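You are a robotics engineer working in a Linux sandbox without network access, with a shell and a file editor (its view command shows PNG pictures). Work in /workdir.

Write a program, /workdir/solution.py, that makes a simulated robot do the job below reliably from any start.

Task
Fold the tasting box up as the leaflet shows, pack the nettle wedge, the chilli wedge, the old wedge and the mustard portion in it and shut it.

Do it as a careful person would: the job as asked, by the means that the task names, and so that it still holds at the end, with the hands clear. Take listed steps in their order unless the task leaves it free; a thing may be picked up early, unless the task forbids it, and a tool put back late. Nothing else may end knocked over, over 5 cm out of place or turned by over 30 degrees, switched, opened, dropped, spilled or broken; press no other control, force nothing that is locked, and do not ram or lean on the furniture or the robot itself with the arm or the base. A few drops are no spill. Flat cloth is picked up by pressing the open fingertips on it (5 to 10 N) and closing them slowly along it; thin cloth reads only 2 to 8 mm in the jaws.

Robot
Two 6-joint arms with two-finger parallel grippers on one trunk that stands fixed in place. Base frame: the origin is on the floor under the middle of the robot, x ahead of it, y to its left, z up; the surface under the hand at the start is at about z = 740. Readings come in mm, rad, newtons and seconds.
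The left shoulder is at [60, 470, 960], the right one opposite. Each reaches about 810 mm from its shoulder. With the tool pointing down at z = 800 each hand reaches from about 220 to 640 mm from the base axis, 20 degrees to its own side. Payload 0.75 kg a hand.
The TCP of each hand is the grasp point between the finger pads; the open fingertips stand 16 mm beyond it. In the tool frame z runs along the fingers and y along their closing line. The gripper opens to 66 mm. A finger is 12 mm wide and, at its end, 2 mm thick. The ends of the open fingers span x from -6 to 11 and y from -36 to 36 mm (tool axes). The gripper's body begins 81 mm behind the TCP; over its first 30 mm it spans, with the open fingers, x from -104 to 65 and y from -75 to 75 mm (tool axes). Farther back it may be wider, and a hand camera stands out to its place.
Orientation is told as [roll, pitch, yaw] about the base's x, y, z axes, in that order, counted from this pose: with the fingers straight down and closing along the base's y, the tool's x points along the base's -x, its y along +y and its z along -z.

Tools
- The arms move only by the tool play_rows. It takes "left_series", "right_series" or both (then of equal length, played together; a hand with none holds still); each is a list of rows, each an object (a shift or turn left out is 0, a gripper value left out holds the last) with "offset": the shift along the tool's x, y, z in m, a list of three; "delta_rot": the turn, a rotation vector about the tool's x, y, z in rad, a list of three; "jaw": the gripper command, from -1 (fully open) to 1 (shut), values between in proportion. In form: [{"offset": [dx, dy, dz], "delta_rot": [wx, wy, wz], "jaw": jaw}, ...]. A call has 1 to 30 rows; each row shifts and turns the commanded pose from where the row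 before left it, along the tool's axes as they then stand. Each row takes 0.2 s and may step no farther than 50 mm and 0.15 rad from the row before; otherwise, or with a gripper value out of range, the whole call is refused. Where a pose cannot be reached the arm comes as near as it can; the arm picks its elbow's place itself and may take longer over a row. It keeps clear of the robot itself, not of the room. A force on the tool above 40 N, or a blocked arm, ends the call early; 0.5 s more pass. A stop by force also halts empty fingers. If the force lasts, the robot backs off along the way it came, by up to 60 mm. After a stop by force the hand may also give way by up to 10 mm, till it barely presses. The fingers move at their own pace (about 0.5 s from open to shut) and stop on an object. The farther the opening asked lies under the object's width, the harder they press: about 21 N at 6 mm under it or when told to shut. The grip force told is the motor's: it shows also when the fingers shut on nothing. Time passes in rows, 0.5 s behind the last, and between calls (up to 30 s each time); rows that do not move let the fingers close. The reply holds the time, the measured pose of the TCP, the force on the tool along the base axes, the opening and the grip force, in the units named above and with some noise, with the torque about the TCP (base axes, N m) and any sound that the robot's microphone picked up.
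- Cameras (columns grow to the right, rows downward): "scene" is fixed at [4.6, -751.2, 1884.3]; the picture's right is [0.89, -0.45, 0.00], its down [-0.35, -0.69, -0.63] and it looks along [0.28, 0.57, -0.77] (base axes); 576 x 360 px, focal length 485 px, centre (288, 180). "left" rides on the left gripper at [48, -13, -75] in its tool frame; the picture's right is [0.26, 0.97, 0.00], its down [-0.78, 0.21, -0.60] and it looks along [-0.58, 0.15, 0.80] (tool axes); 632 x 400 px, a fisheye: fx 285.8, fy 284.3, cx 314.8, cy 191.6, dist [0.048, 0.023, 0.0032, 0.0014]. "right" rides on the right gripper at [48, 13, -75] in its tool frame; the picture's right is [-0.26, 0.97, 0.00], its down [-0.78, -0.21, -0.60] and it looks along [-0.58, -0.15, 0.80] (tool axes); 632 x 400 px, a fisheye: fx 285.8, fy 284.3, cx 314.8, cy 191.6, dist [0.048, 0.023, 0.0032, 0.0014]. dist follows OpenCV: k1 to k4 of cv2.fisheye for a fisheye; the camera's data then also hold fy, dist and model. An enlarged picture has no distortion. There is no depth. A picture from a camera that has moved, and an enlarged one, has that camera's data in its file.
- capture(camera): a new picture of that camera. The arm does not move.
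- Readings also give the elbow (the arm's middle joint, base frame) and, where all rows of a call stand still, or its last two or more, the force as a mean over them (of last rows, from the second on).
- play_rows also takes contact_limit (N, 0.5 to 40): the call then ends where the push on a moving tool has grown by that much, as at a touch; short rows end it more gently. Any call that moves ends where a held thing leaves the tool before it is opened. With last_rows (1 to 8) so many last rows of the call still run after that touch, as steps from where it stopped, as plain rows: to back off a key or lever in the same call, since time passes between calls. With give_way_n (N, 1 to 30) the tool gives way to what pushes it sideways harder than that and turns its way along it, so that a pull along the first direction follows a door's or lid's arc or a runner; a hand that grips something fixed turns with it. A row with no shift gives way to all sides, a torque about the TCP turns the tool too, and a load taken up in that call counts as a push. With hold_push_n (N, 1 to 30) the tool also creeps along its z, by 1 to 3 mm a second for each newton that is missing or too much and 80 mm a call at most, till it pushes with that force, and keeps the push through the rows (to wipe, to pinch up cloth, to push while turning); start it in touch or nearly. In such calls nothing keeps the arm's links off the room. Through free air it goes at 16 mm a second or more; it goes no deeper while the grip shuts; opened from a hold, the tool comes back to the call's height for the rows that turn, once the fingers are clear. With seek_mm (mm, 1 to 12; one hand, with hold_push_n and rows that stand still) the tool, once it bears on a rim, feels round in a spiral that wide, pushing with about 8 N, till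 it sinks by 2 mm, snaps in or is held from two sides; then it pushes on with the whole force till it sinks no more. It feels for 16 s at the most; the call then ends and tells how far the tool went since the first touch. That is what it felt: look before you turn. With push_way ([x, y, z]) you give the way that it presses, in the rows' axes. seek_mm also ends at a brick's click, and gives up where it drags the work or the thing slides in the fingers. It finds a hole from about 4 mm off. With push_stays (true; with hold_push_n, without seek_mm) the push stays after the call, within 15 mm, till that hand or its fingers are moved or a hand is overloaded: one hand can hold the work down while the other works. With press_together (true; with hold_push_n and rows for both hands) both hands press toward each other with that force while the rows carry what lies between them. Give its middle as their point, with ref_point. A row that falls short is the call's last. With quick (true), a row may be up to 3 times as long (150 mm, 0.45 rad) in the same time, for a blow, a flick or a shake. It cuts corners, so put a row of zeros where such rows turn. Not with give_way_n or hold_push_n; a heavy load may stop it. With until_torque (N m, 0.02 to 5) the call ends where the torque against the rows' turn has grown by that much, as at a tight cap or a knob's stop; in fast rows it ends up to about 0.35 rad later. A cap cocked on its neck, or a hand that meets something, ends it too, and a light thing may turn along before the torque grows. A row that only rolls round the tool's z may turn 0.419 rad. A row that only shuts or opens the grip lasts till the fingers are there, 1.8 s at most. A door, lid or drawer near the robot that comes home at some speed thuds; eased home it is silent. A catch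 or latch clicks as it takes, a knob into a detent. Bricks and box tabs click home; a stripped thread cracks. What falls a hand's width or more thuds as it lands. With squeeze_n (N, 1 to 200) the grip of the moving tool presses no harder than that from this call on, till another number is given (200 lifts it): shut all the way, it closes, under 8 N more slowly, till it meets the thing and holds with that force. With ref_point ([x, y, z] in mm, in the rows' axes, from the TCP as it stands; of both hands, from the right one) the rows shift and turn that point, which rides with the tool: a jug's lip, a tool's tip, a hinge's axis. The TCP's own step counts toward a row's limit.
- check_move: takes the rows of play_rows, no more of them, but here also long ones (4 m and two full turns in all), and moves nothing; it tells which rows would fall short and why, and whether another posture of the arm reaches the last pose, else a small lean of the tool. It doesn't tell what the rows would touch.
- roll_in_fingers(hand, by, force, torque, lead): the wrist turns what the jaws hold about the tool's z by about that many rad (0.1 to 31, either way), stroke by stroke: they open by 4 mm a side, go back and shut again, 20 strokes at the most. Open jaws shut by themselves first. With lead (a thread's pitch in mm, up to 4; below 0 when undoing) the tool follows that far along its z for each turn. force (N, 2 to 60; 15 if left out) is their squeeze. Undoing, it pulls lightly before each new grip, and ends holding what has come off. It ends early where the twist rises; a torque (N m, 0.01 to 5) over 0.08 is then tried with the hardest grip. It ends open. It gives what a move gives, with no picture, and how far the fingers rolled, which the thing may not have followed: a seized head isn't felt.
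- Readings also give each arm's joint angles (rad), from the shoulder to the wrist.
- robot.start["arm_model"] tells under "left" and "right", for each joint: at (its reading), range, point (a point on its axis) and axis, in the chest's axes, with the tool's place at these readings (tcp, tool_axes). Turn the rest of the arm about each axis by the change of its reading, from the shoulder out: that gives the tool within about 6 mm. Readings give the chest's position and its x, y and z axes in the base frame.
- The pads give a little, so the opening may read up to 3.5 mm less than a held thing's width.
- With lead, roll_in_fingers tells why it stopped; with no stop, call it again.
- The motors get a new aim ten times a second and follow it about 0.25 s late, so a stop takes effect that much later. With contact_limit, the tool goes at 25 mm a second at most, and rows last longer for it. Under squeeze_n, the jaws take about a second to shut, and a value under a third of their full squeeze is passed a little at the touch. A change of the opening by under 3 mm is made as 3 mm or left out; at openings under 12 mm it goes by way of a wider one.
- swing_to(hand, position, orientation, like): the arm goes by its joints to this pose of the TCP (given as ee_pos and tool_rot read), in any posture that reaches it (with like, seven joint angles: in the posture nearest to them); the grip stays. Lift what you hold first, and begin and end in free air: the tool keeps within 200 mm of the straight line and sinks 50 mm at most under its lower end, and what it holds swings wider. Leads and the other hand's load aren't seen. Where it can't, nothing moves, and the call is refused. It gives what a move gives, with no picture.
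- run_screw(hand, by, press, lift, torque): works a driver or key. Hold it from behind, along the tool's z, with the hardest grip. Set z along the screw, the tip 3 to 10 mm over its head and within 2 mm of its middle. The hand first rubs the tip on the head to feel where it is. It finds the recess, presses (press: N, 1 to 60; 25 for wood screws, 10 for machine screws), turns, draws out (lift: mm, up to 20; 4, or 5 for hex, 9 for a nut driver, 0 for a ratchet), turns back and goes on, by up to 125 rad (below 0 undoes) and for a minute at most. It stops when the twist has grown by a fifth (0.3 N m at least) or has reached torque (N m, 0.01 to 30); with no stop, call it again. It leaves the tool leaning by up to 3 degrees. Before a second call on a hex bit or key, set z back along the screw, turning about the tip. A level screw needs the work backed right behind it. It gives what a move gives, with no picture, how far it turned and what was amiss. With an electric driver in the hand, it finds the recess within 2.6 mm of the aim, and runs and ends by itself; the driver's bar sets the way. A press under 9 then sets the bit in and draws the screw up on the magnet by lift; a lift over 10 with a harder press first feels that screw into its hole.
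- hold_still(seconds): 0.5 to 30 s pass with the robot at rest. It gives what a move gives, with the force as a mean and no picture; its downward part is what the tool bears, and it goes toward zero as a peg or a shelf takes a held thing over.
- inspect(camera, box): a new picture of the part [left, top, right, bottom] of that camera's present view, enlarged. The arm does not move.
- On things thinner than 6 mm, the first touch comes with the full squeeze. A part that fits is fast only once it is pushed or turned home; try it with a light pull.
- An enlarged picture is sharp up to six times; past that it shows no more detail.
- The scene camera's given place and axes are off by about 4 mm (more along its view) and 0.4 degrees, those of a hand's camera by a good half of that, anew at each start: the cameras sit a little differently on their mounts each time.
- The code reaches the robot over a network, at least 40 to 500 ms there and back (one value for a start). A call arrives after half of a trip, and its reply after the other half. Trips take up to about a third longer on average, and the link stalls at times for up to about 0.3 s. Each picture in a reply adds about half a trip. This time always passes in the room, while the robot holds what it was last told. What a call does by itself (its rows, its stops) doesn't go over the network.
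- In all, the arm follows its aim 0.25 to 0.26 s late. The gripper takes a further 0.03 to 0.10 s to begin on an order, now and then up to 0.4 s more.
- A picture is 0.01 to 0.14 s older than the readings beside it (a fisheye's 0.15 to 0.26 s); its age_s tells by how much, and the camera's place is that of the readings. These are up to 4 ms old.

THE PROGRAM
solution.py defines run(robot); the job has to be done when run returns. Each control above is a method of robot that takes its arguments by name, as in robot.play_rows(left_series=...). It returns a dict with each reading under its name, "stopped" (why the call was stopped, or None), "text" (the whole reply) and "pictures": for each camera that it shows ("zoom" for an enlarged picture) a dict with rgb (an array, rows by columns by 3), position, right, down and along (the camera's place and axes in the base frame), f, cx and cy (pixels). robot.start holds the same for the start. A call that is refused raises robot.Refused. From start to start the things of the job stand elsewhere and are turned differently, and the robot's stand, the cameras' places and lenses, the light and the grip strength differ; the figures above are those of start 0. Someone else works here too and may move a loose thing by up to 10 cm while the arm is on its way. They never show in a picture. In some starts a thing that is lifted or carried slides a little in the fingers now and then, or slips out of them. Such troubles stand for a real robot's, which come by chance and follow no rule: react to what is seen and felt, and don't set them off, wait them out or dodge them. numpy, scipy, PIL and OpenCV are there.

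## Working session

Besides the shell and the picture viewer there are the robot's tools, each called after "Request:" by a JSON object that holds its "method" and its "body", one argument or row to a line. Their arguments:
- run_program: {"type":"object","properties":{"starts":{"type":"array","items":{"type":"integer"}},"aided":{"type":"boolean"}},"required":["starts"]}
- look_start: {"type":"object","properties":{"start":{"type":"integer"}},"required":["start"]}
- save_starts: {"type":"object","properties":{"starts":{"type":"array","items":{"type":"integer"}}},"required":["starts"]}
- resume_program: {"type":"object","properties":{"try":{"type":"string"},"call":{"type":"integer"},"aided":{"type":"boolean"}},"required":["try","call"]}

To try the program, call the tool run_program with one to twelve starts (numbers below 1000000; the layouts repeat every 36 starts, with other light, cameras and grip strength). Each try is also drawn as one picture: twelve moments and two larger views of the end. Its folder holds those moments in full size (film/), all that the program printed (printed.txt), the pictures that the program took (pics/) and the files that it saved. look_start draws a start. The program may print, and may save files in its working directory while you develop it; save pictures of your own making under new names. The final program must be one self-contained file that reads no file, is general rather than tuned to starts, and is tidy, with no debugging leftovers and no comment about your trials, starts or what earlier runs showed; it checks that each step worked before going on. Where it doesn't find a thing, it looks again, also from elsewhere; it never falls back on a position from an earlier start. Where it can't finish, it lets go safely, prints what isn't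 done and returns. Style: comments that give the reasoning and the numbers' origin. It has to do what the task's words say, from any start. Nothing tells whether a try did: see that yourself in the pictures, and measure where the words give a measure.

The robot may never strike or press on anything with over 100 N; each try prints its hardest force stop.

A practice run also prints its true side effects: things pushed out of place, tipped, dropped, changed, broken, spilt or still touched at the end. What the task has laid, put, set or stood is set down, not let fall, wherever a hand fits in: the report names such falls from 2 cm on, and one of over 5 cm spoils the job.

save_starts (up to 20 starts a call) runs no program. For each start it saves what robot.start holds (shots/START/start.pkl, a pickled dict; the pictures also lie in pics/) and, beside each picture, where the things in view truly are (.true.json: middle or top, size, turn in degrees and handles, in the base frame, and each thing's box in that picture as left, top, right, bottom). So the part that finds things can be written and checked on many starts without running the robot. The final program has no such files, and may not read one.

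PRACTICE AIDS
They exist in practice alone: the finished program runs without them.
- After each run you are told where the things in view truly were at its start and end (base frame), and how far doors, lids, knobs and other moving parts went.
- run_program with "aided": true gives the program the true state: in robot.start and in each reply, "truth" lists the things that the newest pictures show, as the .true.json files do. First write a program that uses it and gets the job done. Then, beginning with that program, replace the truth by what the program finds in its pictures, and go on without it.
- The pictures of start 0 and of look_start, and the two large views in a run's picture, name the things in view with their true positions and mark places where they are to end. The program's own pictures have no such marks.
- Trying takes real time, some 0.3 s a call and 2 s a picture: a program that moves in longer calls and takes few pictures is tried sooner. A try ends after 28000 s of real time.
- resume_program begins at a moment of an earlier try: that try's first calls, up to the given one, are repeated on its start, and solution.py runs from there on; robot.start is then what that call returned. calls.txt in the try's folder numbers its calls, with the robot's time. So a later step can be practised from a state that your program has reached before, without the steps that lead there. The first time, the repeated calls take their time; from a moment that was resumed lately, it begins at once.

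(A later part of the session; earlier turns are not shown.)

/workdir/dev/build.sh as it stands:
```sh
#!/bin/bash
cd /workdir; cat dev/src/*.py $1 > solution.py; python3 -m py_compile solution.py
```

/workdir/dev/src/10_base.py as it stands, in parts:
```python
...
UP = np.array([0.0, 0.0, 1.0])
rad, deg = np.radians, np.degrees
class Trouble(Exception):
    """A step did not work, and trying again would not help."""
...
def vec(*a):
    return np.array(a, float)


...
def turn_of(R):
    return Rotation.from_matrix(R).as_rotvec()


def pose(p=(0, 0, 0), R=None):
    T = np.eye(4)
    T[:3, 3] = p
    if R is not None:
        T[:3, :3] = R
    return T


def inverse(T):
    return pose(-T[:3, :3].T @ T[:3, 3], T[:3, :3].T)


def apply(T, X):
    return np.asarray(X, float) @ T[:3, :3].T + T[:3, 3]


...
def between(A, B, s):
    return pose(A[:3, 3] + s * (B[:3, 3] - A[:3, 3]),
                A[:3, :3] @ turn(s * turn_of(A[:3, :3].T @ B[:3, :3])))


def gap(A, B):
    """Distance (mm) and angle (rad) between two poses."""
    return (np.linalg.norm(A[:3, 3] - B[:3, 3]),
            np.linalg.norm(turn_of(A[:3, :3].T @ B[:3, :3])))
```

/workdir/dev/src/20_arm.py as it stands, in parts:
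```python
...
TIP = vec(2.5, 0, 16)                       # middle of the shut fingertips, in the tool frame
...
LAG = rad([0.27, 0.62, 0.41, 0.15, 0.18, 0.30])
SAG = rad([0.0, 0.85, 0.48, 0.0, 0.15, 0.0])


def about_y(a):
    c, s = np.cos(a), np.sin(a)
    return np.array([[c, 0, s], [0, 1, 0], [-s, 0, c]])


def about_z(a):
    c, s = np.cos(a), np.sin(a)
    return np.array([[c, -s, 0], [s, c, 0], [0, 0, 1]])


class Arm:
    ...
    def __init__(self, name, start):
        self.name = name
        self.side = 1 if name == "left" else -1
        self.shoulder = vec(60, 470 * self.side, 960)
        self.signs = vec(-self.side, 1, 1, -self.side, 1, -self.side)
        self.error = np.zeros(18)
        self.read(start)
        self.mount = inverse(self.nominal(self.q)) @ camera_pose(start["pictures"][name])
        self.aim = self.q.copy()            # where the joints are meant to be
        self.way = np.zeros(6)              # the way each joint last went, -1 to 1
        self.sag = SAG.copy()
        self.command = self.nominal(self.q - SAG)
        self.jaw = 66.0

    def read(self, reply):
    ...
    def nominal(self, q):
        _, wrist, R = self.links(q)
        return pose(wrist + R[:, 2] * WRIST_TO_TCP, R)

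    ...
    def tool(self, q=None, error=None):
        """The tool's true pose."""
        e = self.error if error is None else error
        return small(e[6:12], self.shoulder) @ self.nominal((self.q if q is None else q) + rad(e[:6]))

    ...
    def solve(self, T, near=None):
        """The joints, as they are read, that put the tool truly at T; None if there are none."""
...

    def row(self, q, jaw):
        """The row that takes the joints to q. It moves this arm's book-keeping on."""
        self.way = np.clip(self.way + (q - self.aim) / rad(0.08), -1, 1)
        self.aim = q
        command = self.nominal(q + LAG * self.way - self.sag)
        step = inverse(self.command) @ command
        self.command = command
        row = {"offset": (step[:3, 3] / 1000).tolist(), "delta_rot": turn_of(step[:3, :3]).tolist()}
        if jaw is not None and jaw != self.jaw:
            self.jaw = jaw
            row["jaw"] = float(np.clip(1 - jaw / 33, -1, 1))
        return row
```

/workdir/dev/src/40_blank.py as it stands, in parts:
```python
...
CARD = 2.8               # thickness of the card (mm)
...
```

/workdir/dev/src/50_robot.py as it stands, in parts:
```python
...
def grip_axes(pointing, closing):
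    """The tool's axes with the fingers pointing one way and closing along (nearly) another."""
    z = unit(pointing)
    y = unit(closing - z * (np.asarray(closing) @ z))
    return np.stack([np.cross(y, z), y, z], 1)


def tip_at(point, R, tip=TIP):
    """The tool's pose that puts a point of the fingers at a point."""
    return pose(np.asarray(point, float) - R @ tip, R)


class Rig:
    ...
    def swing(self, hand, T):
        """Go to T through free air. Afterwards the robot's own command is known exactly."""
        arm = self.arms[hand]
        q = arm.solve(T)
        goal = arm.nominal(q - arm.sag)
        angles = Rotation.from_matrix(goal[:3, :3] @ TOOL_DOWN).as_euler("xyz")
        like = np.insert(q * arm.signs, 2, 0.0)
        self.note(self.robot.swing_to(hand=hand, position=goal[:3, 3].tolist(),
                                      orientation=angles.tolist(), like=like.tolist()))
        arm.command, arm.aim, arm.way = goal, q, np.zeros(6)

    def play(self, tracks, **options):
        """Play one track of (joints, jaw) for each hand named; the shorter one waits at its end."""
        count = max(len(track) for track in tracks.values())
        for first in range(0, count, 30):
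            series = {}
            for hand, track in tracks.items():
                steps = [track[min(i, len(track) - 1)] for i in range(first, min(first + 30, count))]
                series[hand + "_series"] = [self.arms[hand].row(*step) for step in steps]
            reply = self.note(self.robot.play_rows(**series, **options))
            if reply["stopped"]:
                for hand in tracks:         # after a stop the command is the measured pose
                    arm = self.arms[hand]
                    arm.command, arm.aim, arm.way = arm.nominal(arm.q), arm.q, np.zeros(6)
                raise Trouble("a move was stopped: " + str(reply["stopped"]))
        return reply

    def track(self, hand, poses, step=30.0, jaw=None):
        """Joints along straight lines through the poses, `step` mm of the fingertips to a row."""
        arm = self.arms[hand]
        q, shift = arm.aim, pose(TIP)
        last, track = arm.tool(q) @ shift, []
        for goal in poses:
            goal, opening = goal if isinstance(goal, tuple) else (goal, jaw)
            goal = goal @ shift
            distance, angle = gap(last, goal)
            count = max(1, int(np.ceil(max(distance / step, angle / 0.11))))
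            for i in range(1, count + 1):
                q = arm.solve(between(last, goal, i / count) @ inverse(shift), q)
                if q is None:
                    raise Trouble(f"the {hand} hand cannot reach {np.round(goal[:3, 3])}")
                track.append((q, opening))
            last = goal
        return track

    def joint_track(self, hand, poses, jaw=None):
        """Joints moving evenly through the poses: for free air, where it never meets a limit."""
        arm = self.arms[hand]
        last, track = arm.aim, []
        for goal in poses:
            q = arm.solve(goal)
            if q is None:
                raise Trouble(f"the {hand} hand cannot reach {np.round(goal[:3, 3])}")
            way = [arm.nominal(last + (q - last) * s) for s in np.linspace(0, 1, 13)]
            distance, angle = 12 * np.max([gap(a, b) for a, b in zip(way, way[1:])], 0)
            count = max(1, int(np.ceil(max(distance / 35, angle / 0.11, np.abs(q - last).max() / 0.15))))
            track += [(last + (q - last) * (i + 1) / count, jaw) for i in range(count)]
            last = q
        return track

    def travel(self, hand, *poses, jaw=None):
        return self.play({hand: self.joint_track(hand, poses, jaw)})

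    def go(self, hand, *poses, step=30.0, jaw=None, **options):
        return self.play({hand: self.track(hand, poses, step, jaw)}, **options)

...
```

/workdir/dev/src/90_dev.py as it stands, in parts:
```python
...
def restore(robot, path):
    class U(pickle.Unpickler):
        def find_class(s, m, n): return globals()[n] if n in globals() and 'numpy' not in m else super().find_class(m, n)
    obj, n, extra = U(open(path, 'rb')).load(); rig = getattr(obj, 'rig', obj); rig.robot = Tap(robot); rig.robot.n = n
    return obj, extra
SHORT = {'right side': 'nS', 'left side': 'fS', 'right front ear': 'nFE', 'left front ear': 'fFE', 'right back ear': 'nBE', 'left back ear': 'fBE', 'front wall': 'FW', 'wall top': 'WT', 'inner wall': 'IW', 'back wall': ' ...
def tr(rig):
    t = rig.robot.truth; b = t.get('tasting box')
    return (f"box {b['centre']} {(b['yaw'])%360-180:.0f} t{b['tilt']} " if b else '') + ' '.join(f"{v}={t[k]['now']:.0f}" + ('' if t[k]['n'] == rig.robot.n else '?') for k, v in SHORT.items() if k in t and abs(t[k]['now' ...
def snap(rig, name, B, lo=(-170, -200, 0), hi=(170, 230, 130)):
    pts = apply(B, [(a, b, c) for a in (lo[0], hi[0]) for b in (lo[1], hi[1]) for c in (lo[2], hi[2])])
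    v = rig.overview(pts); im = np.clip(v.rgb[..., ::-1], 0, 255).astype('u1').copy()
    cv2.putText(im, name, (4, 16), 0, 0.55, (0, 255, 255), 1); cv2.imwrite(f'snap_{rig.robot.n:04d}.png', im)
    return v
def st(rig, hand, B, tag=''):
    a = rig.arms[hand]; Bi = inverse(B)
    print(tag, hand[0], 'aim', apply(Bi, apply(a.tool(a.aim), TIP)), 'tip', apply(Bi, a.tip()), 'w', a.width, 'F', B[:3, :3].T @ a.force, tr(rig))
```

Request:
{"method": "resume_program", "body": {
  "try": "008_start33",
  "call": 66,
  "aided": true
}}

```text
start 33: the program ran to its end; ended at 425 s after 262 calls; force stops 0; side effects: none; picture: runs/012_start33/film.png
truly, at the start (base frame, mm): tasting box middle [382.0, 36.0, 741.0], turned 179.0 degrees; nettle wedge middle [610.0, 443.0, 752.0], turned -72.0 degrees; tasting box inside top [381.0, 34.0, 743.0], turned 179.0 degrees; chilli wedge middle [277.0, 322.0, 752.0], turned -84.0 degrees; old wedge middle [648.0, -295.0, 752.0], turned 108.0 degrees; mustard portion middle [619.0, -426.0, 752.0], turned 146.0 degrees; tasting box wall top middle [385.0, 189.0, 741.0], turned to -0.0 degrees (shut 90.0, open 0.0); tasting box inner wall middle [386.0, 218.0, 741.0], turned to -0.0 degrees (shut 90.0, open 0.0); tasting box front wall middle [385.0, 159.0, 741.0], turned to -0.0 degrees (shut 90.0, open 0.0); tasting box right front ear middle [267.0, 161.0, 741.0], turned to -0.0 degrees (shut 90.0, open 0.0); tasting box left front ear middle [503.0, 156.0, 741.0], turned to -0.0 degrees (shut 90.0, open 0.0); tasting box right side middle [263.0, 39.0, 741.0], turned to 0.0 degrees (shut 90.0, open 0.0); tasting box left side middle [500.0, 33.0, 741.0], turned to 0.0 degrees (shut 90.0, open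 0.0); tasting box right back ear middle [261.0, -84.0, 741.0], turned to 0.0 degrees (shut 90.0, open 0.0); tasting box back wall middle [378.0, -87.0, 741.0], turned to -0.0 degrees (shut 90.0, open 0.0); tasting box right lid wing middle [268.0, -206.0, 741.0], turned to 0.0 degrees (shut 90.0, open 0.0)
truly, at the end (base frame, mm): tasting box middle [382.0, 36.0, 741.0], turned 179.0 degrees; nettle wedge middle [610.0, 443.0, 752.0], turned -72.0 degrees; tasting box inside top [381.0, 34.0, 743.0], turned 179.0 degrees; chilli wedge middle [277.0, 322.0, 752.0], turned -84.0 degrees; old wedge middle [648.0, -295.0, 752.0], turned 108.0 degrees; mustard portion middle [619.0, -426.0, 752.0], turned 146.0 degrees; tasting box lid flap middle [373.0, -319.0, 741.0], turned to 0.0 degrees (shut 90.0, open 0.0); tasting box inner wall middle [386.0, 218.0, 741.0], turned to -0.0 degrees (shut 90.0, open 0.0); tasting box lid middle [376.0, -205.0, 741.0], turned to 0.0 degrees (shut 90.0, open 0.0); tasting box right lid wing middle [268.0, -206.0, 741.0], turned to 0.0 degrees (shut 90.0, open 0.0); tasting box wall top middle [385.0, 189.0, 741.0], turned to -0.0 degrees (shut 90.0, open 0.0); tasting box left lid wing middle [483.0, -211.0, 741.0], turned to 0.0 degrees (shut 90.0, open 0.0); tasting box right front ear middle [267.0, 161.0, 741.0], turned to -0.0 degrees (shut 90.0, open 0.0); tasting box front wall middle [385.0, 159.0, 741.0], turned to -0.0 degrees (shut 90.0, open 0.0); tasting box left front ear middle [503.0, 156.0, 741.0], turned to -0.0 degrees (shut 90.0, open 0.0); tasting box back wall middle [378.0, -87.0, 741.0], turned to -0.0 degrees (shut 90.0, open 0.0)
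truly, parts that move: tasting box wall top turns from 90 (shut) to 0 (open) degrees: -0 at the start, -0 to -0 on the way, -0 at the end; tasting box inner wall turns from 90 (shut) to 0 (open) degrees: -0 at the start, -0 to -0 on the way, -0 at the end; tasting box front wall turns from 90 (shut) to 0 (open) degrees: -0 at the start, -0 to -0 on the way, -0 at the end; tasting box right front ear turns from 90 (shut) to 0 (open) degrees: -0 at the start, -0 to -0 on the way, -0 at the end; tasting box left front ear turns from 90 (shut) to 0 (open) degrees: -0 at the start, -0 to -0 on the way, -0 at the end; tasting box right side turns from 90 (shut) to 0 (open) degrees: 0 at the start, 0 to 0 on the way, 0 at the end; tasting box left side turns from 90 (shut) to 0 (open) degrees: 0 at the start, 0 to 0 on the way, 0 at the end; tasting box right back ear turns from 90 (shut) to 0 (open) degrees: 0 at the start, 0 to 0 on the way, 0 at the end
left 0 0 0 0 [0.2 0.1 0.1 0.  0. ] down in tool [-0.1 -0.  10. ] [-10.2   4.6  16.2] [-1.2  0.8  0. ]
left 20 0 0 0 [3.9 2.7 2.7 2.6 2.2] down in tool [ 3.4 -0.   9.4] [-16.7   7.9  22. ] [-1.2  0.7  2.2]
left 30 20 0 0 [5.8 4.5 3.9 3.7 3.9] down in tool [ 5.1 -2.6  8.2] [-10.7   4.1  16.2] [ 2.  -2.6  3.9]
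left -15 0 0 0 [1.6 1.6 1.6 1.3 1.2] down in tool [-2.7  0.   9.6] [-3.8  1.3 16.4] [-1.3  0.6  1.2]
left 25 0 90 0 [2.8 0.5 0.8 0.6 0.5] down in tool [ 0.  -4.3  9. ] [-12.    6.2  18.4] [ 0.8 -2.   0.5]
left 10 -35 60 0 [5.1 4.3 4.3 4.2 4.1] down in tool [5.8 1.3 8.1] [-9.4  4.8 15.4] [1.7 0.9 4.1]
left 10 35 -45 0 [5.9 4.1 4.1 4.  3.9] down in tool [ 5.2 -2.7  8.1] [-10.1   5.3  14.1] [ 0.2 -2.8  3.9]
left 25 0 -90 0 [2.1 0.8 0.9 0.4 0.4] down in tool [0.  4.2 9.1] [-15.9   6.8  19. ] [1.3 2.  0.4]
left 15 0 90 66 [0.8 0.7 0.6 0.5 0.5] down in tool [-0.  -2.6  9.7] [-8.8  3.9 18.3] [-1.   0.   0.5]
left 15 0 -90 66 [1.5 0.6 0.6 0.5 0.5] down in tool [0.  2.6 9.7] [-8.7  4.2 16.5] [-0.9  0.9  0.5]
right 0 0 0 0 [1.3 0.3 0.2 0.2 0.1] down in tool [ 0.  0. 10.] [-10.3   0.4  18.6] [ 0.7 -1.5  0.1]
right 20 0 0 0 [3.5 2.9 2.9 2.7 2.7] down in tool [ 3.4 -0.   9.4] [-17.   -1.   23.5] [-1.4 -1.2  2.7]
right 30 20 0 0 [6.7 4.5 4.2 4.  4.1] down in tool [ 5.1 -2.5  8.2] [-15.2  -3.6  20.7] [ 3.4 -4.   4.1]
right -15 0 0 0 [3.1 2.  2.  1.9 1.9] down in tool [-2.6  0.   9.6] [-10.3  -2.1  16.1] [-0.1 -1.2  1.9]
right 25 0 90 0 [2.4 0.7 0.9 0.9 0.7] down in tool [-0.  -4.2  9.1] [-15.8  -2.7  20.6] [ 2.  -2.4  0.7]
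right 10 -35 60 0 [6.5 4.5 4.4 4.4 4.3] down in tool [5.8 1.2 8.1] [-12.6  -1.5  17. ] [1.1 0.7 4.3]
right 10 35 -45 0 [5.3 4.5 4.4 4.4 4.3] down in tool [ 5.2 -2.7  8.1] [-12.5  -1.   17.4] [ 1.7 -3.7  4.3]
right 25 0 -90 0 [2.6 1.4 0.7 0.8 0.8] down in tool [-0.   4.2  9.1] [-17.4  -3.2  24.9] [ 2.  -1.   0.8]
right 15 0 90 66 [1.8 1.2 1.2 1.2 1. ] down in tool [ 0.  -2.6  9.7] [-8.8 -1.1 21. ] [ 0.3 -1.9  1. ]
right 15 0 -90 66 [1.3 1.1 1.1 1.  1. ] down in tool [-0.   2.6  9.7] [-10.   -2.8  20.5] [-0.2 -0.8  1. ]
```

```bash
cd /workdir && cat > dev/load.py <<'EOF'
import glob, pickle, sys
for f in sorted(glob.glob('/workdir/dev/src/*.py')): exec(open(f).read())
class _R:
    start = {}; Refused = Exception
def load_ck(path):
    return restore(_R, path)
EOF
cat > dev/k1.py <<'EOF'
exec(open('/workdir/dev/load.py').read())
rig,ex=load_ck('runs/008_start33/ck_cal.pkl')
log=pickle.load(open('runs/012_start33/touch.pkl','rb'))
def jac(a,q,p=(0,0,0)):
    T=a.nominal(q); J=np.zeros((6,6))
    for i in range(6):
        d=np.zeros(6); d[i]=1e-5; T2=a.nominal(q+d)
        J[:3,i]=(apply(T2,p)-apply(T,p))/1e-5/1000; J[3:,i]=turn_of(T2[:3,:3]@T[:3,:3].T)/1e-5
    return J
X=[];Y=[]
for l in log:
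    a=rig.arms[l['hand']]; J=jac(a,l['q'])
    tau=J.T@np.r_[l['F'],l['M']]
    X.append(l['q']-l['qc']); Y.append(tau)
X=np.array(X);Y=np.array(Y)
np.set_printoptions(precision=2)
for i in range(6):
    A=np.c_[X[:,i],np.ones(len(X))]; c=np.linalg.lstsq(A,Y[:,i],rcond=None)[0]
    print(i,c,'res',np.std(A@c-Y[:,i]),'sd',Y[:,i].std(), 'xsd deg',deg(X[:,i].std()))
for k in range(10): print(deg(X[k]),Y[k],log[k]['F'],log[k]['M'])
EOF
python3 dev/k1.py
```

```text
0 [61.89  0.11] res 0.20286952611966771 sd 0.27170922765372857 xsd deg 0.16731818724504166
1 [277.7   -2.68] res 0.688052664726901 sd 1.9184972955305946 xsd deg 0.36950075038285607
2 [157.97  -0.83] res 0.7392480858189269 sd 0.9597540420806685 xsd deg 0.22199763754142826
3 [ 2.79 -0.01] res 0.09268026165313939 sd 0.09929087173692068 xsd deg 0.7311324267177128
4 [59.78  0.61] res 0.5279097109140733 sd 0.7127996555758592 xsd deg 0.45907692558862245
5 [0.78 0.01] res 0.06421280610549046 sd 0.06504213467270573 xsd deg 0.7652774376652751
[ 0.2   0.49  0.21  0.03  0.22 -0.01] [ 0.13 -1.83 -0.38  0.01  0.37 -0.02] [-1.53, 0.89, 4.61] [-0.02, 0.03, 0.02]
[ 0.21  0.16  0.23  0.03  0.58 -0.  ] [ 0.26 -2.78  0.48  0.05  1.28 -0.03] [-5.66, 2.91, 8.55] [-0.01, 0.02, 0.03]
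[ 0.18 -0.09  0.27  0.1   0.82 -0.07] [ 0.27 -3.73  0.36  0.09  1.5  -0.01] [-6.81, 3.47, 11.01] [-0.01, -0.02, 0.01]
[ 0.18 -0.31  0.31  0.1   1.06 -0.07] [ 0.3  -4.68  0.42  0.12  1.9   0.  ] [-8.36, 4.21, 13.84] [0.02, 0.03, 0.0]
[ 0.18 -0.55  0.38  0.1   1.29 -0.07] [ 0.33 -5.89  0.39  0.09  2.29  0.  ] [-10.1, 5.03, 17.2] [-0.03, 0.06, 0.0]
[ 0.19  0.34  0.3   0.43  0.72 -0.36] [ 0.4  -0.53  0.48  0.06  0.38  0.01] [-1.84, 1.74, 2.29] [0.03, 0.07, -0.01]
[ 0.19  0.07  0.45  0.41  0.96 -0.46] [ 0.5  -2.43  1.26  0.06  1.02  0.01] [-7.19, 4.28, 8.77] [0.01, 0.04, -0.01]
[ 0.15 -0.21  0.62  0.42  1.02 -0.41] [ 0.09 -3.72  1.26 -0.03  1.32 -0.04] [-9.36, 4.13, 12.8] [0.14, 0.24, 0.06]
[ 0.16 -0.48  0.73  0.34  1.28 -0.25] [ 0.42 -5.3   1.59 -0.01  1.74 -0.05] [-12.57, 6.31, 17.87] [0.11, 0.3, 0.05]
[ 0.17 -0.69  0.83  0.32  1.52 -0.22] [ 0.49 -6.07  2.67  0.01  2.35 -0.03] [-17.0, 8.43, 21.47] [0.09, 0.24, 0.03]
```

```bash
cd /workdir && cat >> dev/k1.py <<'EOF'
print()
dX=[];dY=[]
for k in range(len(log)):
    if k%5 in (4,) : dX.append(X[k]-X[k-2]); dY.append(Y[k]-Y[k-2])
dX=np.array(dX);dY=np.array(dY)
for i in range(6):
    c=(dX[:,i]@dY[:,i])/(dX[:,i]@dX[:,i]); print(i,c,np.std(dY[:,i]-c*dX[:,i]),np.sqrt((dY[:,i]**2).mean()))
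for k in range(len(dX)): print(deg(dX[k]),dY[k], dY[k]/dX[k])
EOF
python3 dev/k1.py | tail -27
```

```text
0 82.40292528955057 0.2002894153604593 0.23234977102173193
1 277.87410029033015 0.7527512353691052 2.5891296774642405
2 166.54866389695277 0.8635703758442281 0.9357836617694888
3 17.73175741761609 0.06031725296382921 0.0881263762370955
4 79.6311509399314 0.39527782659658806 0.8131020901501887
5 0.9719364726412331 0.04432956718647325 0.045869112706381734
[ 0.   -0.47  0.11 -0.    0.47  0.01] [ 0.06 -2.15  0.03  0.    0.79  0.01] [1855.9   265.4    14.71 -114.13   95.99  101.55]
[ 0.02 -0.48  0.21 -0.11  0.51  0.18] [ 0.4  -2.36  1.41  0.04  1.03  0.01] [968.44 278.93 376.37 -22.41 116.41   3.72]
[-0.06 -0.52  0.14  0.12  0.28 -0.13] [-0.17 -2.39  0.51 -0.03  0.58  0.08] [168.2  264.89 214.81 -12.92 119.76 -33.42]
[ 0.05 -0.3   0.07  0.01  0.57  0.06] [-0.19 -3.81 -2.91  0.05 -0.39  0.01] [ -201.62   732.55 -2336.     268.03   -38.86     9.3 ]
[-0.01 -0.57  0.12  0.41  0.3  -0.2 ] [ 0.35 -2.54 -0.37  0.1   0.06  0.07] [-1728.32   253.93  -182.29    14.5     11.67   -20.71]
[ 0.13 -0.44  0.12 -0.19  0.42  0.33] [ 0.12 -2.37 -0.44 -0.15  0.8   0.03] [  53.48  305.9  -205.57   46.06  108.2     4.64]
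[-0.13 -0.42  0.11  0.22  0.43 -0.06] [-0.22 -2.19  0.02  0.1   0.89  0.08] [ 98.74 297.74   9.18  27.33 117.38 -72.55]
[ 0.11 -0.57  0.07  0.15  0.56 -0.04] [-0.01 -2.35  0.56  0.01  0.46  0.02] [ -3.83 235.73 443.05   4.32  47.3  -33.45]
[ 0.   -0.49  0.09 -0.03  0.5   0.05] [-0.05 -1.69  0.17  0.08  0.6   0.08] [-1196.48   196.91   110.16  -168.33    69.47    84.83]
[-0.04 -0.48  0.06  0.22  0.52 -0.2 ] [ 0.05 -1.28  1.29 -0.01  1.11 -0.01] [ -79.78  154.05 1199.28   -2.64  122.58    1.82]
[-0.02 -0.55  0.17 -0.01  0.35 -0.01] [ 0.16 -2.21  0.86  0.03  1.22 -0.04] [-562.49  231.35  282.14 -224.76  196.88  208.44]
[ 0.02 -0.6   0.23  0.24  0.62 -0.2 ] [ 0.23 -2.39  1.12  0.06  0.84  0.04] [727.75 228.07 282.39  15.67  77.72 -10.27]
[-0.2  -0.59  0.16 -0.53  0.41  0.29] [-0.44 -3.45  1.42 -0.27  0.75  0.03] [126.79 335.4  507.    29.02 105.4    5.39]
[ 0.01 -0.25 -0.15 -0.04  0.88 -0.01] [-0.24 -2.74  0.14 -0.1   1.33  0.  ] [-1076.06   617.21   -53.85   137.49    86.83    -6.36]
[ 0.   -0.64  0.07 -0.24  0.51  0.13] [-0.03 -3.47  0.17 -0.05  0.36 -0.05] [-625.58  311.64  130.52   10.82   40.77  -21.47]
[ 0.11 -0.43 -0.04  0.14  0.57 -0.26] [ 0.46 -2.19  0.02 -0.01  0.82 -0.07] [243.58 289.73 -27.04  -3.69  82.18  15.37]
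[-0.15 -0.46  0.07  0.04  0.5   0.04] [-0.16 -2.14  0.36 -0.05  1.08  0.03] [ 61.36 264.78 276.62 -73.06 124.4   47.78]
[ 0.05 -0.65 -0.   -0.14  0.52 -0.22] [-0.3  -3.77  0.09 -0.05  0.27 -0.04] [ -342.99   332.8  -1272.19    19.78    29.45     9.79]
[ 0.04 -0.56  0.14 -0.19  0.45  0.31] [-0.04 -2.68  0.05  0.03  0.76  0.01] [-57.89 273.29  19.3   -8.86  96.33   1.97]
[-0.   -0.54  0.07 -0.01  0.55  0.01] [-0.08 -2.    0.51 -0.08  0.82 -0.07] [5151.45  212.96  417.55  384.8    85.48 -569.35]
```

```bash
cd /workdir
python3 - <<'EOF'
import re
p='/workdir/dev/src/20_arm.py'; s=open(p).read()
s=s.replace('''SAG = rad([0.0, 0.85, 0.48, 0.0, 0.15, 0.0])
''','''SAG = rad([0.0, 0.85, 0.48, 0.0, 0.15, 0.0])
STIFFNESS = 1000 * vec(90, 265, 227, 20, 85, 15)     # N mm per rad, measured pressing on a table
''')
old=s[s.index('    def row(self'):]
new='''    def torques(self, q, push):
        """The joints' torques that make the fingertips push with a force."""
        tip = apply(self.nominal(q), TIP)
        return np.array([(apply(self.nominal(q + d), TIP) - tip) @ push for d in np.eye(6) * 1e-4]) / 1e-4

    def row(self, q, jaw=None, push=None):
        """The row that takes the joints to q, and pushes there. It moves the book-keeping on."""
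        strain = np.zeros(6) if push is None else self.torques(q, push) / STIFFNESS
        self.way = np.clip(self.way + (q + strain - self.aim - self.strain) / rad(0.08), -1, 1)
        self.aim, self.strain = q, strain
        command = self.nominal(q + strain + LAG * self.way - self.sag)
        step = inverse(self.command) @ command
        self.command = command
        row = {"offset": (step[:3, 3] / 1000).tolist(), "delta_rot": turn_of(step[:3, :3]).tolist()}
        if jaw is not None and jaw != self.jaw:
            self.jaw = jaw
            row["jaw"] = float(np.clip(1 - jaw / 33, -1, 1))
        return row
'''
s=s.replace(old,new)
s=s.replace('''        self.sag = SAG.copy()
''','''        self.strain = np.zeros(6)           # how far the command lies beyond that, to push
        self.sag = SAG.copy()
''')
open(p,'w').write(s)
p='/workdir/dev/src/50_robot.py'; s=open(p).read()
old=s[s.index('    def track(self'):s.index('    def joint_track')]
new='''    def track(self, hand, goals, step=30.0, jaw=None):
        """Joints along straight lines through the goals, `step` mm of the fingertips to a row.

        A goal is a pose, or a pose with the jaws' opening and the force to push with there.
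        """
        arm = self.arms[hand]
        q, shift = arm.aim, pose(TIP)
        last, track = arm.tool(q) @ shift, []
        for goal in goals:
            goal, opening, push = goal if isinstance(goal, tuple) else (goal, jaw, None)
            goal = goal @ shift
            distance, angle = gap(last, goal)
            count = max(1, int(np.ceil(max(distance / step, angle / 0.11))))
            for i in range(1, count + 1):
                q = arm.solve(between(last, goal, i / count) @ inverse(shift), q)
                if q is None:
                    raise Trouble(f"the {hand} hand cannot reach {np.round(goal[:3, 3])}")
                track.append((q, opening, push))
            last = goal
        return track

'''
s=s.replace(old,new)
s=s.replace("arm.command, arm.aim, arm.way = goal, q, np.zeros(6)","arm.command, arm.aim, arm.way, arm.strain = goal, q, np.zeros(6), np.zeros(6)")
s=s.replace("arm.command, arm.aim, arm.way = arm.nominal(arm.q), arm.q, np.zeros(6)","arm.command, arm.aim = arm.nominal(arm.q), arm.q\n                    arm.way, arm.strain = np.zeros(6), np.zeros(6)")
open(p,'w').write(s)
p='/workdir/dev/src/90_dev.py'; s=open(p).read()
s=s.replace("rig.robot.n = n\n","rig.robot.n = n\n    for a in rig.arms.values():\n        if not hasattr(a, 'strain'): a.strain = np.zeros(6)\n")
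open(p,'w').write(s)
EOF
cat > dev/exp/e3.py <<'EOF'
def axes(hand, tilt, lean=0.0, yaw=0.0):
    """closing along u; pointing down and toward the other hand's side by tilt; lean: pointing toward +u"""
    s = 1 if hand == 'left' else -1
    R = grip_axes((0, -s * np.sin(rad(tilt)), -np.cos(rad(tilt))), vec(1, 0, 0))
    if R[2, 0] > 0: R = R @ about_z(np.pi)
    return about_z(rad(yaw)) @ about_y(-rad(lean)) @ R
def blade(R, jaw, toward=None):
    """lowest corner of the finger on the side `toward` (box frame dir)"""
    y = 0 if toward is None else np.sign(R[:, 1] @ toward) * jaw / 2
    return vec(3 - 7 * np.sign(R[2, 0]), y, 16)
def run(robot):
    rig, ex = restore(robot, '/workdir/runs/008_start33/ck_cal.pkl'); B = ex['B']; RB = B[:3, :3]
    Rr = axes('right', 35); tr_ = blade(Rr, 0)
    hold = lambda z: B @ tip_at((-50, -50, z), Rr, tr_)
    rig.travel('right', hold(60), jaw=0); rig.go('right', hold(10), hold(CARD), step=10); st(rig, 'right', B, 'touch')
    rig.go('right', (hold(CARD), 0, -8 * UP), (hold(CARD), 0, -8 * UP)); st(rig, 'right', B, 'hold')
    R = axes('left', 25, 15); tp = blade(R, 66, vec(-1, 0, 0))
    at = lambda u, z: B @ tip_at((u, 50, z), R, tp)
    rig.travel('left', at(-153, 60), jaw=66); rig.go('left', at(-153, 10), at(-153, 0), step=10); st(rig, 'left', B, 'touch'); print(apply(inverse(B) @ rig.arms['left'].tool(), tp))
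    def show(tag): 
        v = snap(rig, tag, B); print(tag, apply(inverse(B) @ rig.arms['left'].tool(), tp), rig.arms['left'].force, tr(rig))
    rig.go('left', (at(-153, 0), 66, -2 * UP), (at(-145, 0), 66, -2 * UP), (at(-145, 0), 66, RB @ (4, 0, -2)), step=3); show('edge')
    def arc(a, f=4, r=53.5):
        d = vec(-np.cos(rad(a)), 0, np.sin(rad(a)))
        p = vec(-91.5, 0, 1.4) + r * d
        return (at(p[0], p[2]), 66, RB @ (-f * d))
    for a in (5, 10, 20, 30):
        rig.go('left', arc(a - 2.5), arc(a), step=3); show(f'arc{a}')
    for a in (45, 60, 75, 90):
        rig.go('left', arc(a, 0, 45), step=5); show(f'arc{a}')
    for a in (90, 105, 120, 135, 150):
        rig.go('left', arc(a, 0, 45), step=5); show(f'fold{a}')
        rig.go('left', arc(a - 20, 0, 45), arc(max(a - 60, 50), 0, 50), step=10); show(f'free{a}')
        rig.robot.hold_still(seconds=5); show(f'free{a}+5s')
        rig.go('left', arc(a - 20, 0, 45), step=10)
EOF
dev/build.sh dev/exp/e3.py
```

```text
(no output)
```

Request:
{"method": "resume_program", "body": {
  "try": "008_start33",
  "call": 66,
  "aided": true
}}

```text
start 33: the program ran to its end; ended at 167 s after 58 calls; force stops 0; side effects: wj box is still touched; picture: runs/013_start33/film.png
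truly, at the start (base frame, mm): tasting box middle [382.0, 36.0, 741.0], turned 179.0 degrees; nettle wedge middle [610.0, 443.0, 752.0], turned -72.0 degrees; tasting box inside top [381.0, 34.0, 743.0], turned 179.0 degrees; chilli wedge middle [277.0, 322.0, 752.0], turned -84.0 degrees; old wedge middle [648.0, -295.0, 752.0], turned 108.0 degrees; mustard portion middle [619.0, -426.0, 752.0], turned 146.0 degrees; tasting box wall top middle [385.0, 189.0, 741.0], turned to -0.0 degrees (shut 90.0, open 0.0); tasting box inner wall middle [386.0, 218.0, 741.0], turned to -0.0 degrees (shut 90.0, open 0.0); tasting box front wall middle [385.0, 159.0, 741.0], turned to -0.0 degrees (shut 90.0, open 0.0); tasting box right front ear middle [267.0, 161.0, 741.0], turned to -0.0 degrees (shut 90.0, open 0.0); tasting box left front ear middle [503.0, 156.0, 741.0], turned to -0.0 degrees (shut 90.0, open 0.0); tasting box right side middle [263.0, 39.0, 741.0], turned to 0.0 degrees (shut 90.0, open 0.0); tasting box left side middle [500.0, 33.0, 741.0], turned to 0.0 degrees (shut 90.0, open 0.0); tasting box right back ear middle [261.0, -84.0, 741.0], turned to 0.0 degrees (shut 90.0, open 0.0); tasting box back wall middle [378.0, -87.0, 741.0], turned to -0.0 degrees (shut 90.0, open 0.0); tasting box right lid wing middle [268.0, -206.0, 741.0], turned to 0.0 degrees (shut 90.0, open 0.0)
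truly, at the end (base frame, mm): tasting box middle [381.0, 36.0, 741.0], turned 178.0 degrees; nettle wedge middle [610.0, 443.0, 752.0], turned -72.0 degrees; tasting box inside top [381.0, 34.0, 743.0], turned 178.0 degrees; chilli wedge middle [277.0, 322.0, 752.0], turned -84.0 degrees; old wedge middle [648.0, -295.0, 752.0], turned 108.0 degrees; mustard portion middle [619.0, -426.0, 752.0], turned 146.0 degrees; tasting box right side middle [263.0, 39.0, 741.0], turned to 0.0 degrees (shut 90.0, open 0.0); tasting box back wall middle [378.0, -87.0, 741.0], turned to 0.0 degrees (shut 90.0, open 0.0); tasting box right back ear middle [260.0, -83.0, 741.0], turned to 0.0 degrees (shut 90.0, open 0.0); tasting box front wall middle [385.0, 159.0, 742.0], turned to -0.0 degrees (shut 90.0, open 0.0); tasting box right front ear middle [267.0, 162.0, 742.0], turned to -0.0 degrees (shut 90.0, open 0.0); tasting box wall top middle [386.0, 189.0, 742.0], turned to -0.0 degrees (shut 90.0, open 0.0); tasting box inner wall middle [386.0, 218.0, 742.0], turned to -0.0 degrees (shut 90.0, open 0.0); tasting box left side middle [500.0, 33.0, 742.0], turned to 0.0 degrees (shut 90.0, open 0.0); tasting box left back ear middle [496.0, -90.0, 741.0], turned to 0.0 degrees (shut 90.0, open 0.0); tasting box lid middle [375.0, -205.0, 742.0], turned to -0.0 degrees (shut 90.0, open 0.0)
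truly, parts that move: tasting box wall top turns from 90 (shut) to 0 (open) degrees: -0 at the start, -0 to -0 on the way, -0 at the end; tasting box inner wall turns from 90 (shut) to 0 (open) degrees: -0 at the start, -0 to -0 on the way, -0 at the end; tasting box front wall turns from 90 (shut) to 0 (open) degrees: -0 at the start, -0 to -0 on the way, -0 at the end; tasting box right front ear turns from 90 (shut) to 0 (open) degrees: -0 at the start, -0 to -0 on the way, -0 at the end; tasting box left front ear turns from 90 (shut) to 0 (open) degrees: -0 at the start, -0 to -0 on the way, -0 at the end; tasting box right side turns from 90 (shut) to 0 (open) degrees: 0 at the start, 0 to 0 on the way, 0 at the end; tasting box left side turns from 90 (shut) to 0 (open) degrees: 0 at the start, 0 to 0 on the way, 0 at the end; tasting box right back ear turns from 90 (shut) to 0 (open) degrees: 0 at the start, 0 to 0 on the way, 0 at the end
touch r aim [-50.  -43.9   7.1] tip [-49.3 -44.2   7.1] w 0.0 F [-2.  -3.8  3.8] box [382.0, 36.0, 741.0] -1 t0 
hold r aim [-50.  -43.9   7.1] tip [-49.  -43.4   7.1] w 0.0 F [ 2.6  5.2 10.8] box [382.0, 37.0, 741.0] -1 t0 
touch l aim [-121.9   43.2   11.6] tip [-121.9   43.9   43.3] w 66.0 F [ 1.4 -0.7  2.3] box [382.0, 37.0, 741.0] -1 t0 
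[-152.9   50.7   31.6]
edge [-152.7   50.6   31. ] [ 1.4 -0.6  2.1] box [382.0, 37.0, 741.0] -1 t0 
arc5 [-155.9   51.7   32.9] [ 0.8 -3.8 -3.5] box [382.0, 37.0, 741.0] -1 t0 
arc10 [-156.3   52.8   36.4] [ 0.3 -3.8 -4.5] box [382.0, 37.0, 741.0] -1 t0 
arc20 [-156.2   55.1   44. ] [-0.5 -1.2 -3.4] box [382.0, 37.0, 741.0] -1 t0 
arc30 [-153.    56.3   50.4] [-0.7  0.1 -3.3] box [382.0, 37.0, 741.0] -1 t0 
arc45 [-145.5   52.2   57.1] [-2.2  1.  -1.5] box [382.0, 36.0, 741.0] -1 t0 
arc60 [-136.7   52.4   63.2] [-1.3  0.2 -3.1] box [382.0, 36.0, 741.0] -1 t0 
arc75 [-125.4   52.    68.4] [-3.   1.6 -1. ] box [382.0, 36.0, 741.0] -1 t0 
arc90 [-114.2   53.7   67.5] [-4.1  4.7  0.9] box [382.0, 36.0, 741.0] -1 t0 
fold90 [-113.1   52.3   68.1] [-2.3  3.6  0.8] box [382.0, 36.0, 741.0] -1 t0 
free90 [-145.    52.1   63. ] [ 3.4 -3.9 -3.4] box [382.0, 36.0, 741.0] -1 t0 
free90+5s [-145.    52.1   63. ] [ 3.4 -3.9 -3.4] box [382.0, 36.0, 741.0] -1 t0 
fold105 [-102.9   52.6   66.8] [-4.1  4.1  0.4] box [382.0, 36.0, 741.0] -1 t0 
free105 [-145.4   52.2   63. ] [ 2.5 -5.1 -2.5] box [382.0, 36.0, 741.0] -2 t0 
free105+5s [-145.4   52.2   63. ] [ 2.5 -5.1 -2.5] box [382.0, 36.0, 741.0] -2 t0 
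fold120 [-92.4  52.1  62.5] [-4.3  3.1  1.9] box [382.0, 36.0, 741.0] -2 t0 
free120 [-138.7   51.9   67.2] [ 1.7 -3.7 -3.3] box [382.0, 36.0, 741.0] -2 t0 
free120+5s [-138.7   51.9   67.2] [ 1.7 -3.7 -3.3] box [382.0, 36.0, 741.0] -2 t0 
fold135 [-81.8  52.8  53.8] [-3.6  3.6  2.3] box [382.0, 36.0, 741.0] -2 t0 
free135 [-125.    52.    72.6] [ 3.5 -4.4 -3. ] box [382.0, 36.0, 741.0] -2 t0 
free135+5s [-125.    52.    72.6] [ 3.5 -4.4 -3. ] box [382.0, 36.0, 741.0] -2 t0 
fold150 [-74.6  52.7  45.8] [-2.9  3.5  1.8] box [382.0, 36.0, 741.0] -2 t0 
free150 [-112.1   51.8   73.4] [ 3.4 -5.  -2.5] box [382.0, 36.0, 741.0] -2 t0 
free150+5s [-112.1   51.8   73.4] [ 3.4 -5.  -2.5] box [381.0, 36.0, 741.0] -2 t0
```

View /workdir/runs/013_start33/film.png

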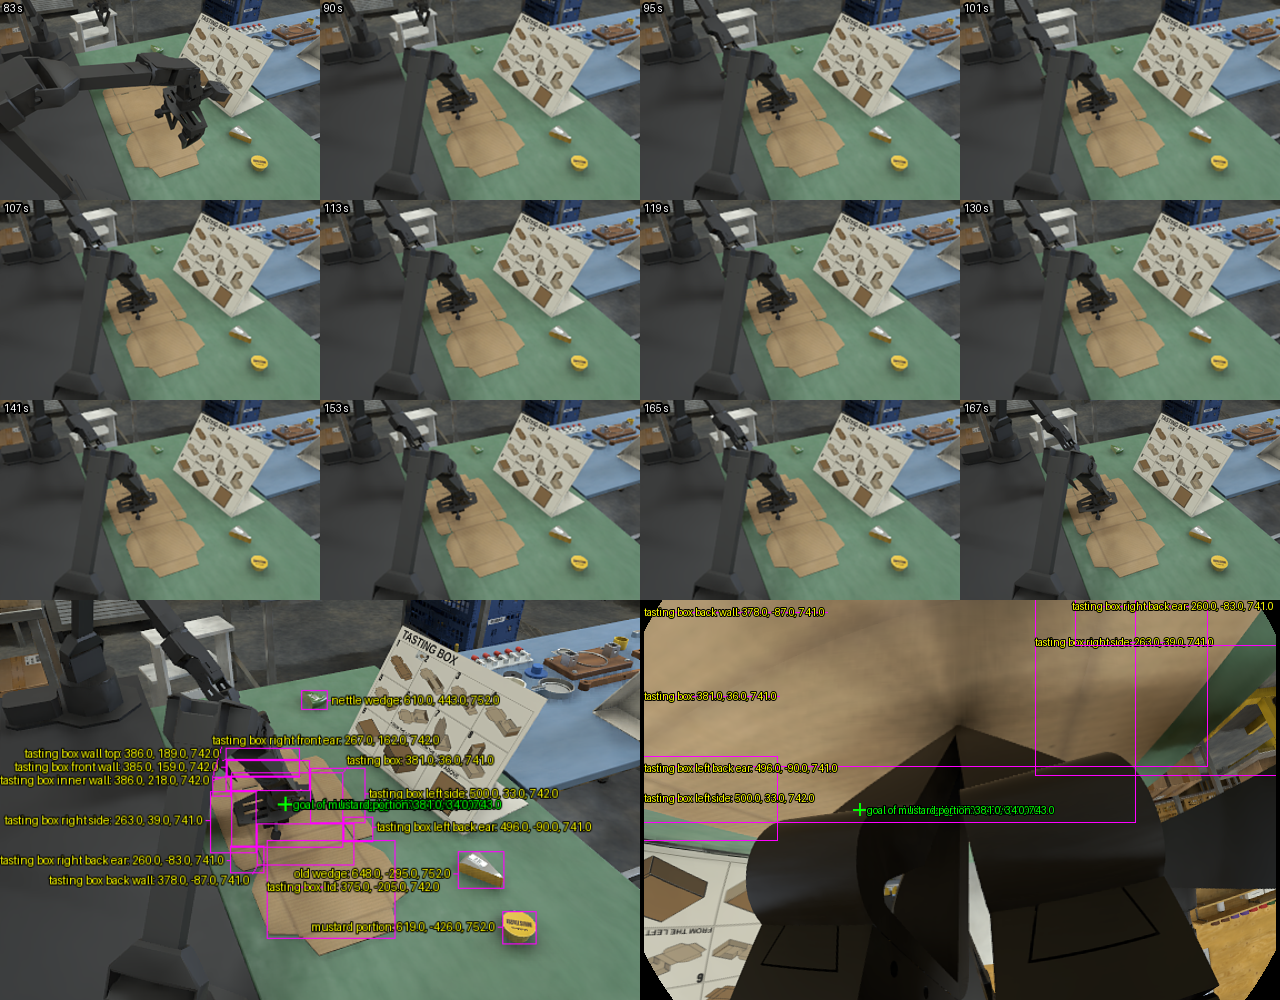

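```bash
cd /workdir && cat > dev/src/80_tmp.py <<'EOF'


def axes(hand, tilt, lean=0.0, yaw=0.0, flip=False):
    """closing along u; pointing down and toward the other hand's side by tilt; lean: pointing toward +u"""
    s = 1 if hand == 'left' else -1
    R = grip_axes((0, -s * np.sin(rad(tilt)), -np.cos(rad(tilt))), vec(1, 0, 0))
    if (R[1, 0] * s < 0) != flip: R = R @ about_z(np.pi)
    return about_z(rad(yaw)) @ about_y(-rad(lean)) @ R
def blade(R, jaw, toward=None):
    """lowest corner of the finger on the side `toward` (box frame dir)"""
    y = 0 if toward is None else np.sign(R[:, 1] @ toward) * jaw / 2
    return vec(3 - 7 * np.sign(R[2, 0]), y, 16)
EOF
cat > dev/exp/e4.py <<'EOF'
def run(robot):
    rig, ex = restore(robot, '/workdir/runs/008_start33/ck_cal.pkl'); B = ex['B']; RB = B[:3, :3]
    Rr = axes('right', 35); tr_ = blade(Rr, 0)
    hold = lambda z: B @ tip_at((-50, -50, z), Rr, tr_)
    rig.travel('right', hold(60), jaw=0); rig.go('right', hold(10), hold(CARD), step=10); st(rig, 'right', B, 'touch')
    R = axes('left', 25, 15); tp = blade(R, 66, vec(-1, 0, 0))
    at = lambda u, z: B @ tip_at((u, 50, z), R, tp)
    r = rig.travel('left', at(-153, 60), jaw=66); print(r['text'])
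    import copy
    a = copy.deepcopy(rig.arms['left'])
    rows = [a.row(*s) for s in rig.track('left', [at(-153, 10), at(-153, 0)], 10)]
    c = rig.robot.check_move(left_series=rows); print(c.keys()); print(c['text'])
    r = rig.go('left', at(-153, 10), at(-153, 0), step=10); print(r['text']); print(r.keys())
EOF
dev/build.sh dev/exp/e4.py
```

```text
(no output)
```

Request:
{"method": "resume_program", "body": {
  "try": "008_start33",
  "call": 66
}}

```text
start 33: the program ran to its end; ended at 96 s after 5 calls; force stops 0; side effects: wj box is still touched; picture: runs/014_start33/film.png
truly, at the start (base frame, mm): tasting box middle [382.0, 36.0, 741.0], turned 179.0 degrees; nettle wedge middle [610.0, 443.0, 752.0], turned -72.0 degrees; tasting box inside top [381.0, 34.0, 743.0], turned 179.0 degrees; chilli wedge middle [277.0, 322.0, 752.0], turned -84.0 degrees; old wedge middle [648.0, -295.0, 752.0], turned 108.0 degrees; mustard portion middle [619.0, -426.0, 752.0], turned 146.0 degrees; tasting box wall top middle [385.0, 189.0, 741.0], turned to -0.0 degrees (shut 90.0, open 0.0); tasting box inner wall middle [386.0, 218.0, 741.0], turned to -0.0 degrees (shut 90.0, open 0.0); tasting box front wall middle [385.0, 159.0, 741.0], turned to -0.0 degrees (shut 90.0, open 0.0); tasting box right front ear middle [267.0, 161.0, 741.0], turned to -0.0 degrees (shut 90.0, open 0.0); tasting box left front ear middle [503.0, 156.0, 741.0], turned to -0.0 degrees (shut 90.0, open 0.0); tasting box right side middle [263.0, 39.0, 741.0], turned to 0.0 degrees (shut 90.0, open 0.0); tasting box left side middle [500.0, 33.0, 741.0], turned to 0.0 degrees (shut 90.0, open 0.0); tasting box right back ear middle [261.0, -84.0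, 741.0], turned to 0.0 degrees (shut 90.0, open 0.0); tasting box back wall middle [378.0, -87.0, 741.0], turned to -0.0 degrees (shut 90.0, open 0.0); tasting box right lid wing middle [268.0, -206.0, 741.0], turned to 0.0 degrees (shut 90.0, open 0.0)
truly, at the end (base frame, mm): tasting box middle [382.0, 37.0, 741.0], turned 178.0 degrees; nettle wedge middle [610.0, 443.0, 752.0], turned -72.0 degrees; tasting box inside top [382.0, 35.0, 743.0], turned 178.0 degrees; chilli wedge middle [277.0, 322.0, 752.0], turned -84.0 degrees; old wedge middle [648.0, -295.0, 752.0], turned 108.0 degrees; mustard portion middle [619.0, -426.0, 752.0], turned 146.0 degrees; tasting box right side middle [264.0, 40.0, 742.0], turned to 0.0 degrees (shut 90.0, open 0.0); tasting box back wall middle [379.0, -86.0, 741.0], turned to 0.0 degrees (shut 90.0, open 0.0); tasting box right front ear middle [267.0, 162.0, 742.0], turned to 0.0 degrees (shut 90.0, open 0.0); tasting box right back ear middle [261.0, -82.0, 742.0], turned to 0.0 degrees (shut 90.0, open 0.0); tasting box front wall middle [385.0, 160.0, 742.0], turned to 0.0 degrees (shut 90.0, open 0.0); tasting box wall top middle [386.0, 190.0, 742.0], turned to -0.0 degrees (shut 90.0, open 0.0); tasting box left side middle [500.0, 34.0, 742.0], turned to 0.0 degrees (shut 90.0, open 0.0); tasting box left back ear middle [497.0, -89.0, 742.0], turned to 0.0 degrees (shut 90.0, open 0.0); tasting box inner wall middle [387.0, 219.0, 742.0], turned to -0.0 degrees (shut 90.0, open 0.0); tasting box lid middle [376.0, -204.0, 741.0], turned to -0.0 degrees (shut 90.0, open 0.0)
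truly, parts that move: tasting box wall top turns from 90 (shut) to 0 (open) degrees: -0 at the start, -0 to -0 on the way, -0 at the end; tasting box inner wall turns from 90 (shut) to 0 (open) degrees: -0 at the start, -0 to -0 on the way, -0 at the end; tasting box front wall turns from 90 (shut) to 0 (open) degrees: -0 at the start, -0 to -0 on the way, 0 at the end; tasting box right front ear turns from 90 (shut) to 0 (open) degrees: -0 at the start, -0 to -0 on the way, 0 at the end; tasting box left front ear turns from 90 (shut) to 0 (open) degrees: -0 at the start, -0 to -0 on the way, -0 at the end; tasting box right side turns from 90 (shut) to 0 (open) degrees: 0 at the start, 0 to 0 on the way, 0 at the end; tasting box left side turns from 90 (shut) to 0 (open) degrees: 0 at the start, 0 to 0 on the way, 0 at the end; tasting box right back ear turns from 90 (shut) to 0 (open) degrees: 0 at the start, 0 to 0 on the way, 0 at the end
-2.  -3.8  3.8] 
time_s: 94.4
left_ee_pos: [250.9, 79.3, 827.6]
left_tool_rot: [0.309, -0.412, -1.758]
left_wrist_force: [-0.6, -1.1, 2.0]
left_moment: [0.08, 0.03, 0.04]
left_gripper_width: 66.0
left_grasp_force: 0.0
left_joint angles: [1.126, 0.291, 0.0, 2.145, -0.105, 0.199, -0.469]
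left_elbow: [121.9, 341.1, 1230.1]
right_ee_pos: [321.3, -11.5, 755.8]
right_tool_rot: [-0.007, -0.569, 1.603]
right_wrist_force: [-2.2, -2.7, 4.3]
right_moment: [0.0, 0.08, -0.03]
right_gripper_width: 0.0
right_grasp_force: 25.6
right_joint angles: [0.927, 0.707, 0.0, 1.712, 0.948, 0.419, -1.496]
right_elbow: [203.9, -278.1, 1149.0]
left joints allow a turn about the tool's z of: [2.618, -3.491]
chest position: [0.0, -0.0, 960.0]
chest axes: [[1.0, 0.0, 0.0], [0.0, 1.0, 0.0], [0.0, 0.0, 1.0]]
dict_keys(['stopped', 'text', 'left hand would fall short', 'pictures'])
left hand would fall short: row 4, 5, 6 (row 4: the arm would meet the robot's body; short by 10.0 mm and 0.0 rad; no clear posture reaches the last pose from here; it does with the tool turned by [0.052, 0.227, -0.105] rad about the base axes)
time_s: 96.0
left_ee_pos: [250.4, 78.8, 798.0]
left_tool_rot: [0.309, -0.421, -1.756]
left_wrist_force: [1.4, -0.4, 1.9]
left_moment: [0.09, -0.04, -0.01]
left_gripper_width: 66.0
left_grasp_force: 0.0
left_joint angles: [1.126, 0.374, 0.0, 2.159, -0.18, 0.096, -0.391]
left_elbow: [130.9, 320.9, 1217.9]
left hand out of reach, approached as far as the arm can: row 4 (row 4: the arm would meet the robot's body; short by 10.0 mm and 0.0 rad)
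right_ee_pos: [321.4, -11.3, 755.8]
right_tool_rot: [-0.009, -0.569, 1.603]
right_wrist_force: [-2.6, -3.2, 3.3]
right_moment: [-0.01, 0.08, -0.08]
right_gripper_width: 0.0
right_grasp_force: 26.1
right_joint angles: [0.927, 0.709, 0.0, 1.712, 0.948, 0.419, -1.496]
right_elbow: [203.9, -278.1, 1149.0]
left joints allow a turn about the tool's z of: [0.0, 0.0]
chest position: [0.0, -0.0, 960.0]
chest axes: [[1.0, 0.0, 0.0], [0.0, 1.0, 0.0], [0.0, 0.0, 1.0]]
dict_keys(['stopped', 'text', 'time_s', 'left_ee_pos', 'left_tool_rot', 'left_wrist_force', 'left_moment', 'left_gripper_width', 'left_grasp_force', 'left_joint angles', 'left_elbow', 'left hand out of reach, approached as far as the arm can', 'right_ee_pos', 'right_tool_rot', 'right_wrist_force', 'right_moment', 'right_gripper_width', 'right_grasp_force', 'right_joint angles', 'right_elbow', "left joints allow a turn about the tool's z of", 'chest position', 'chest axes', 'pictures'])
```

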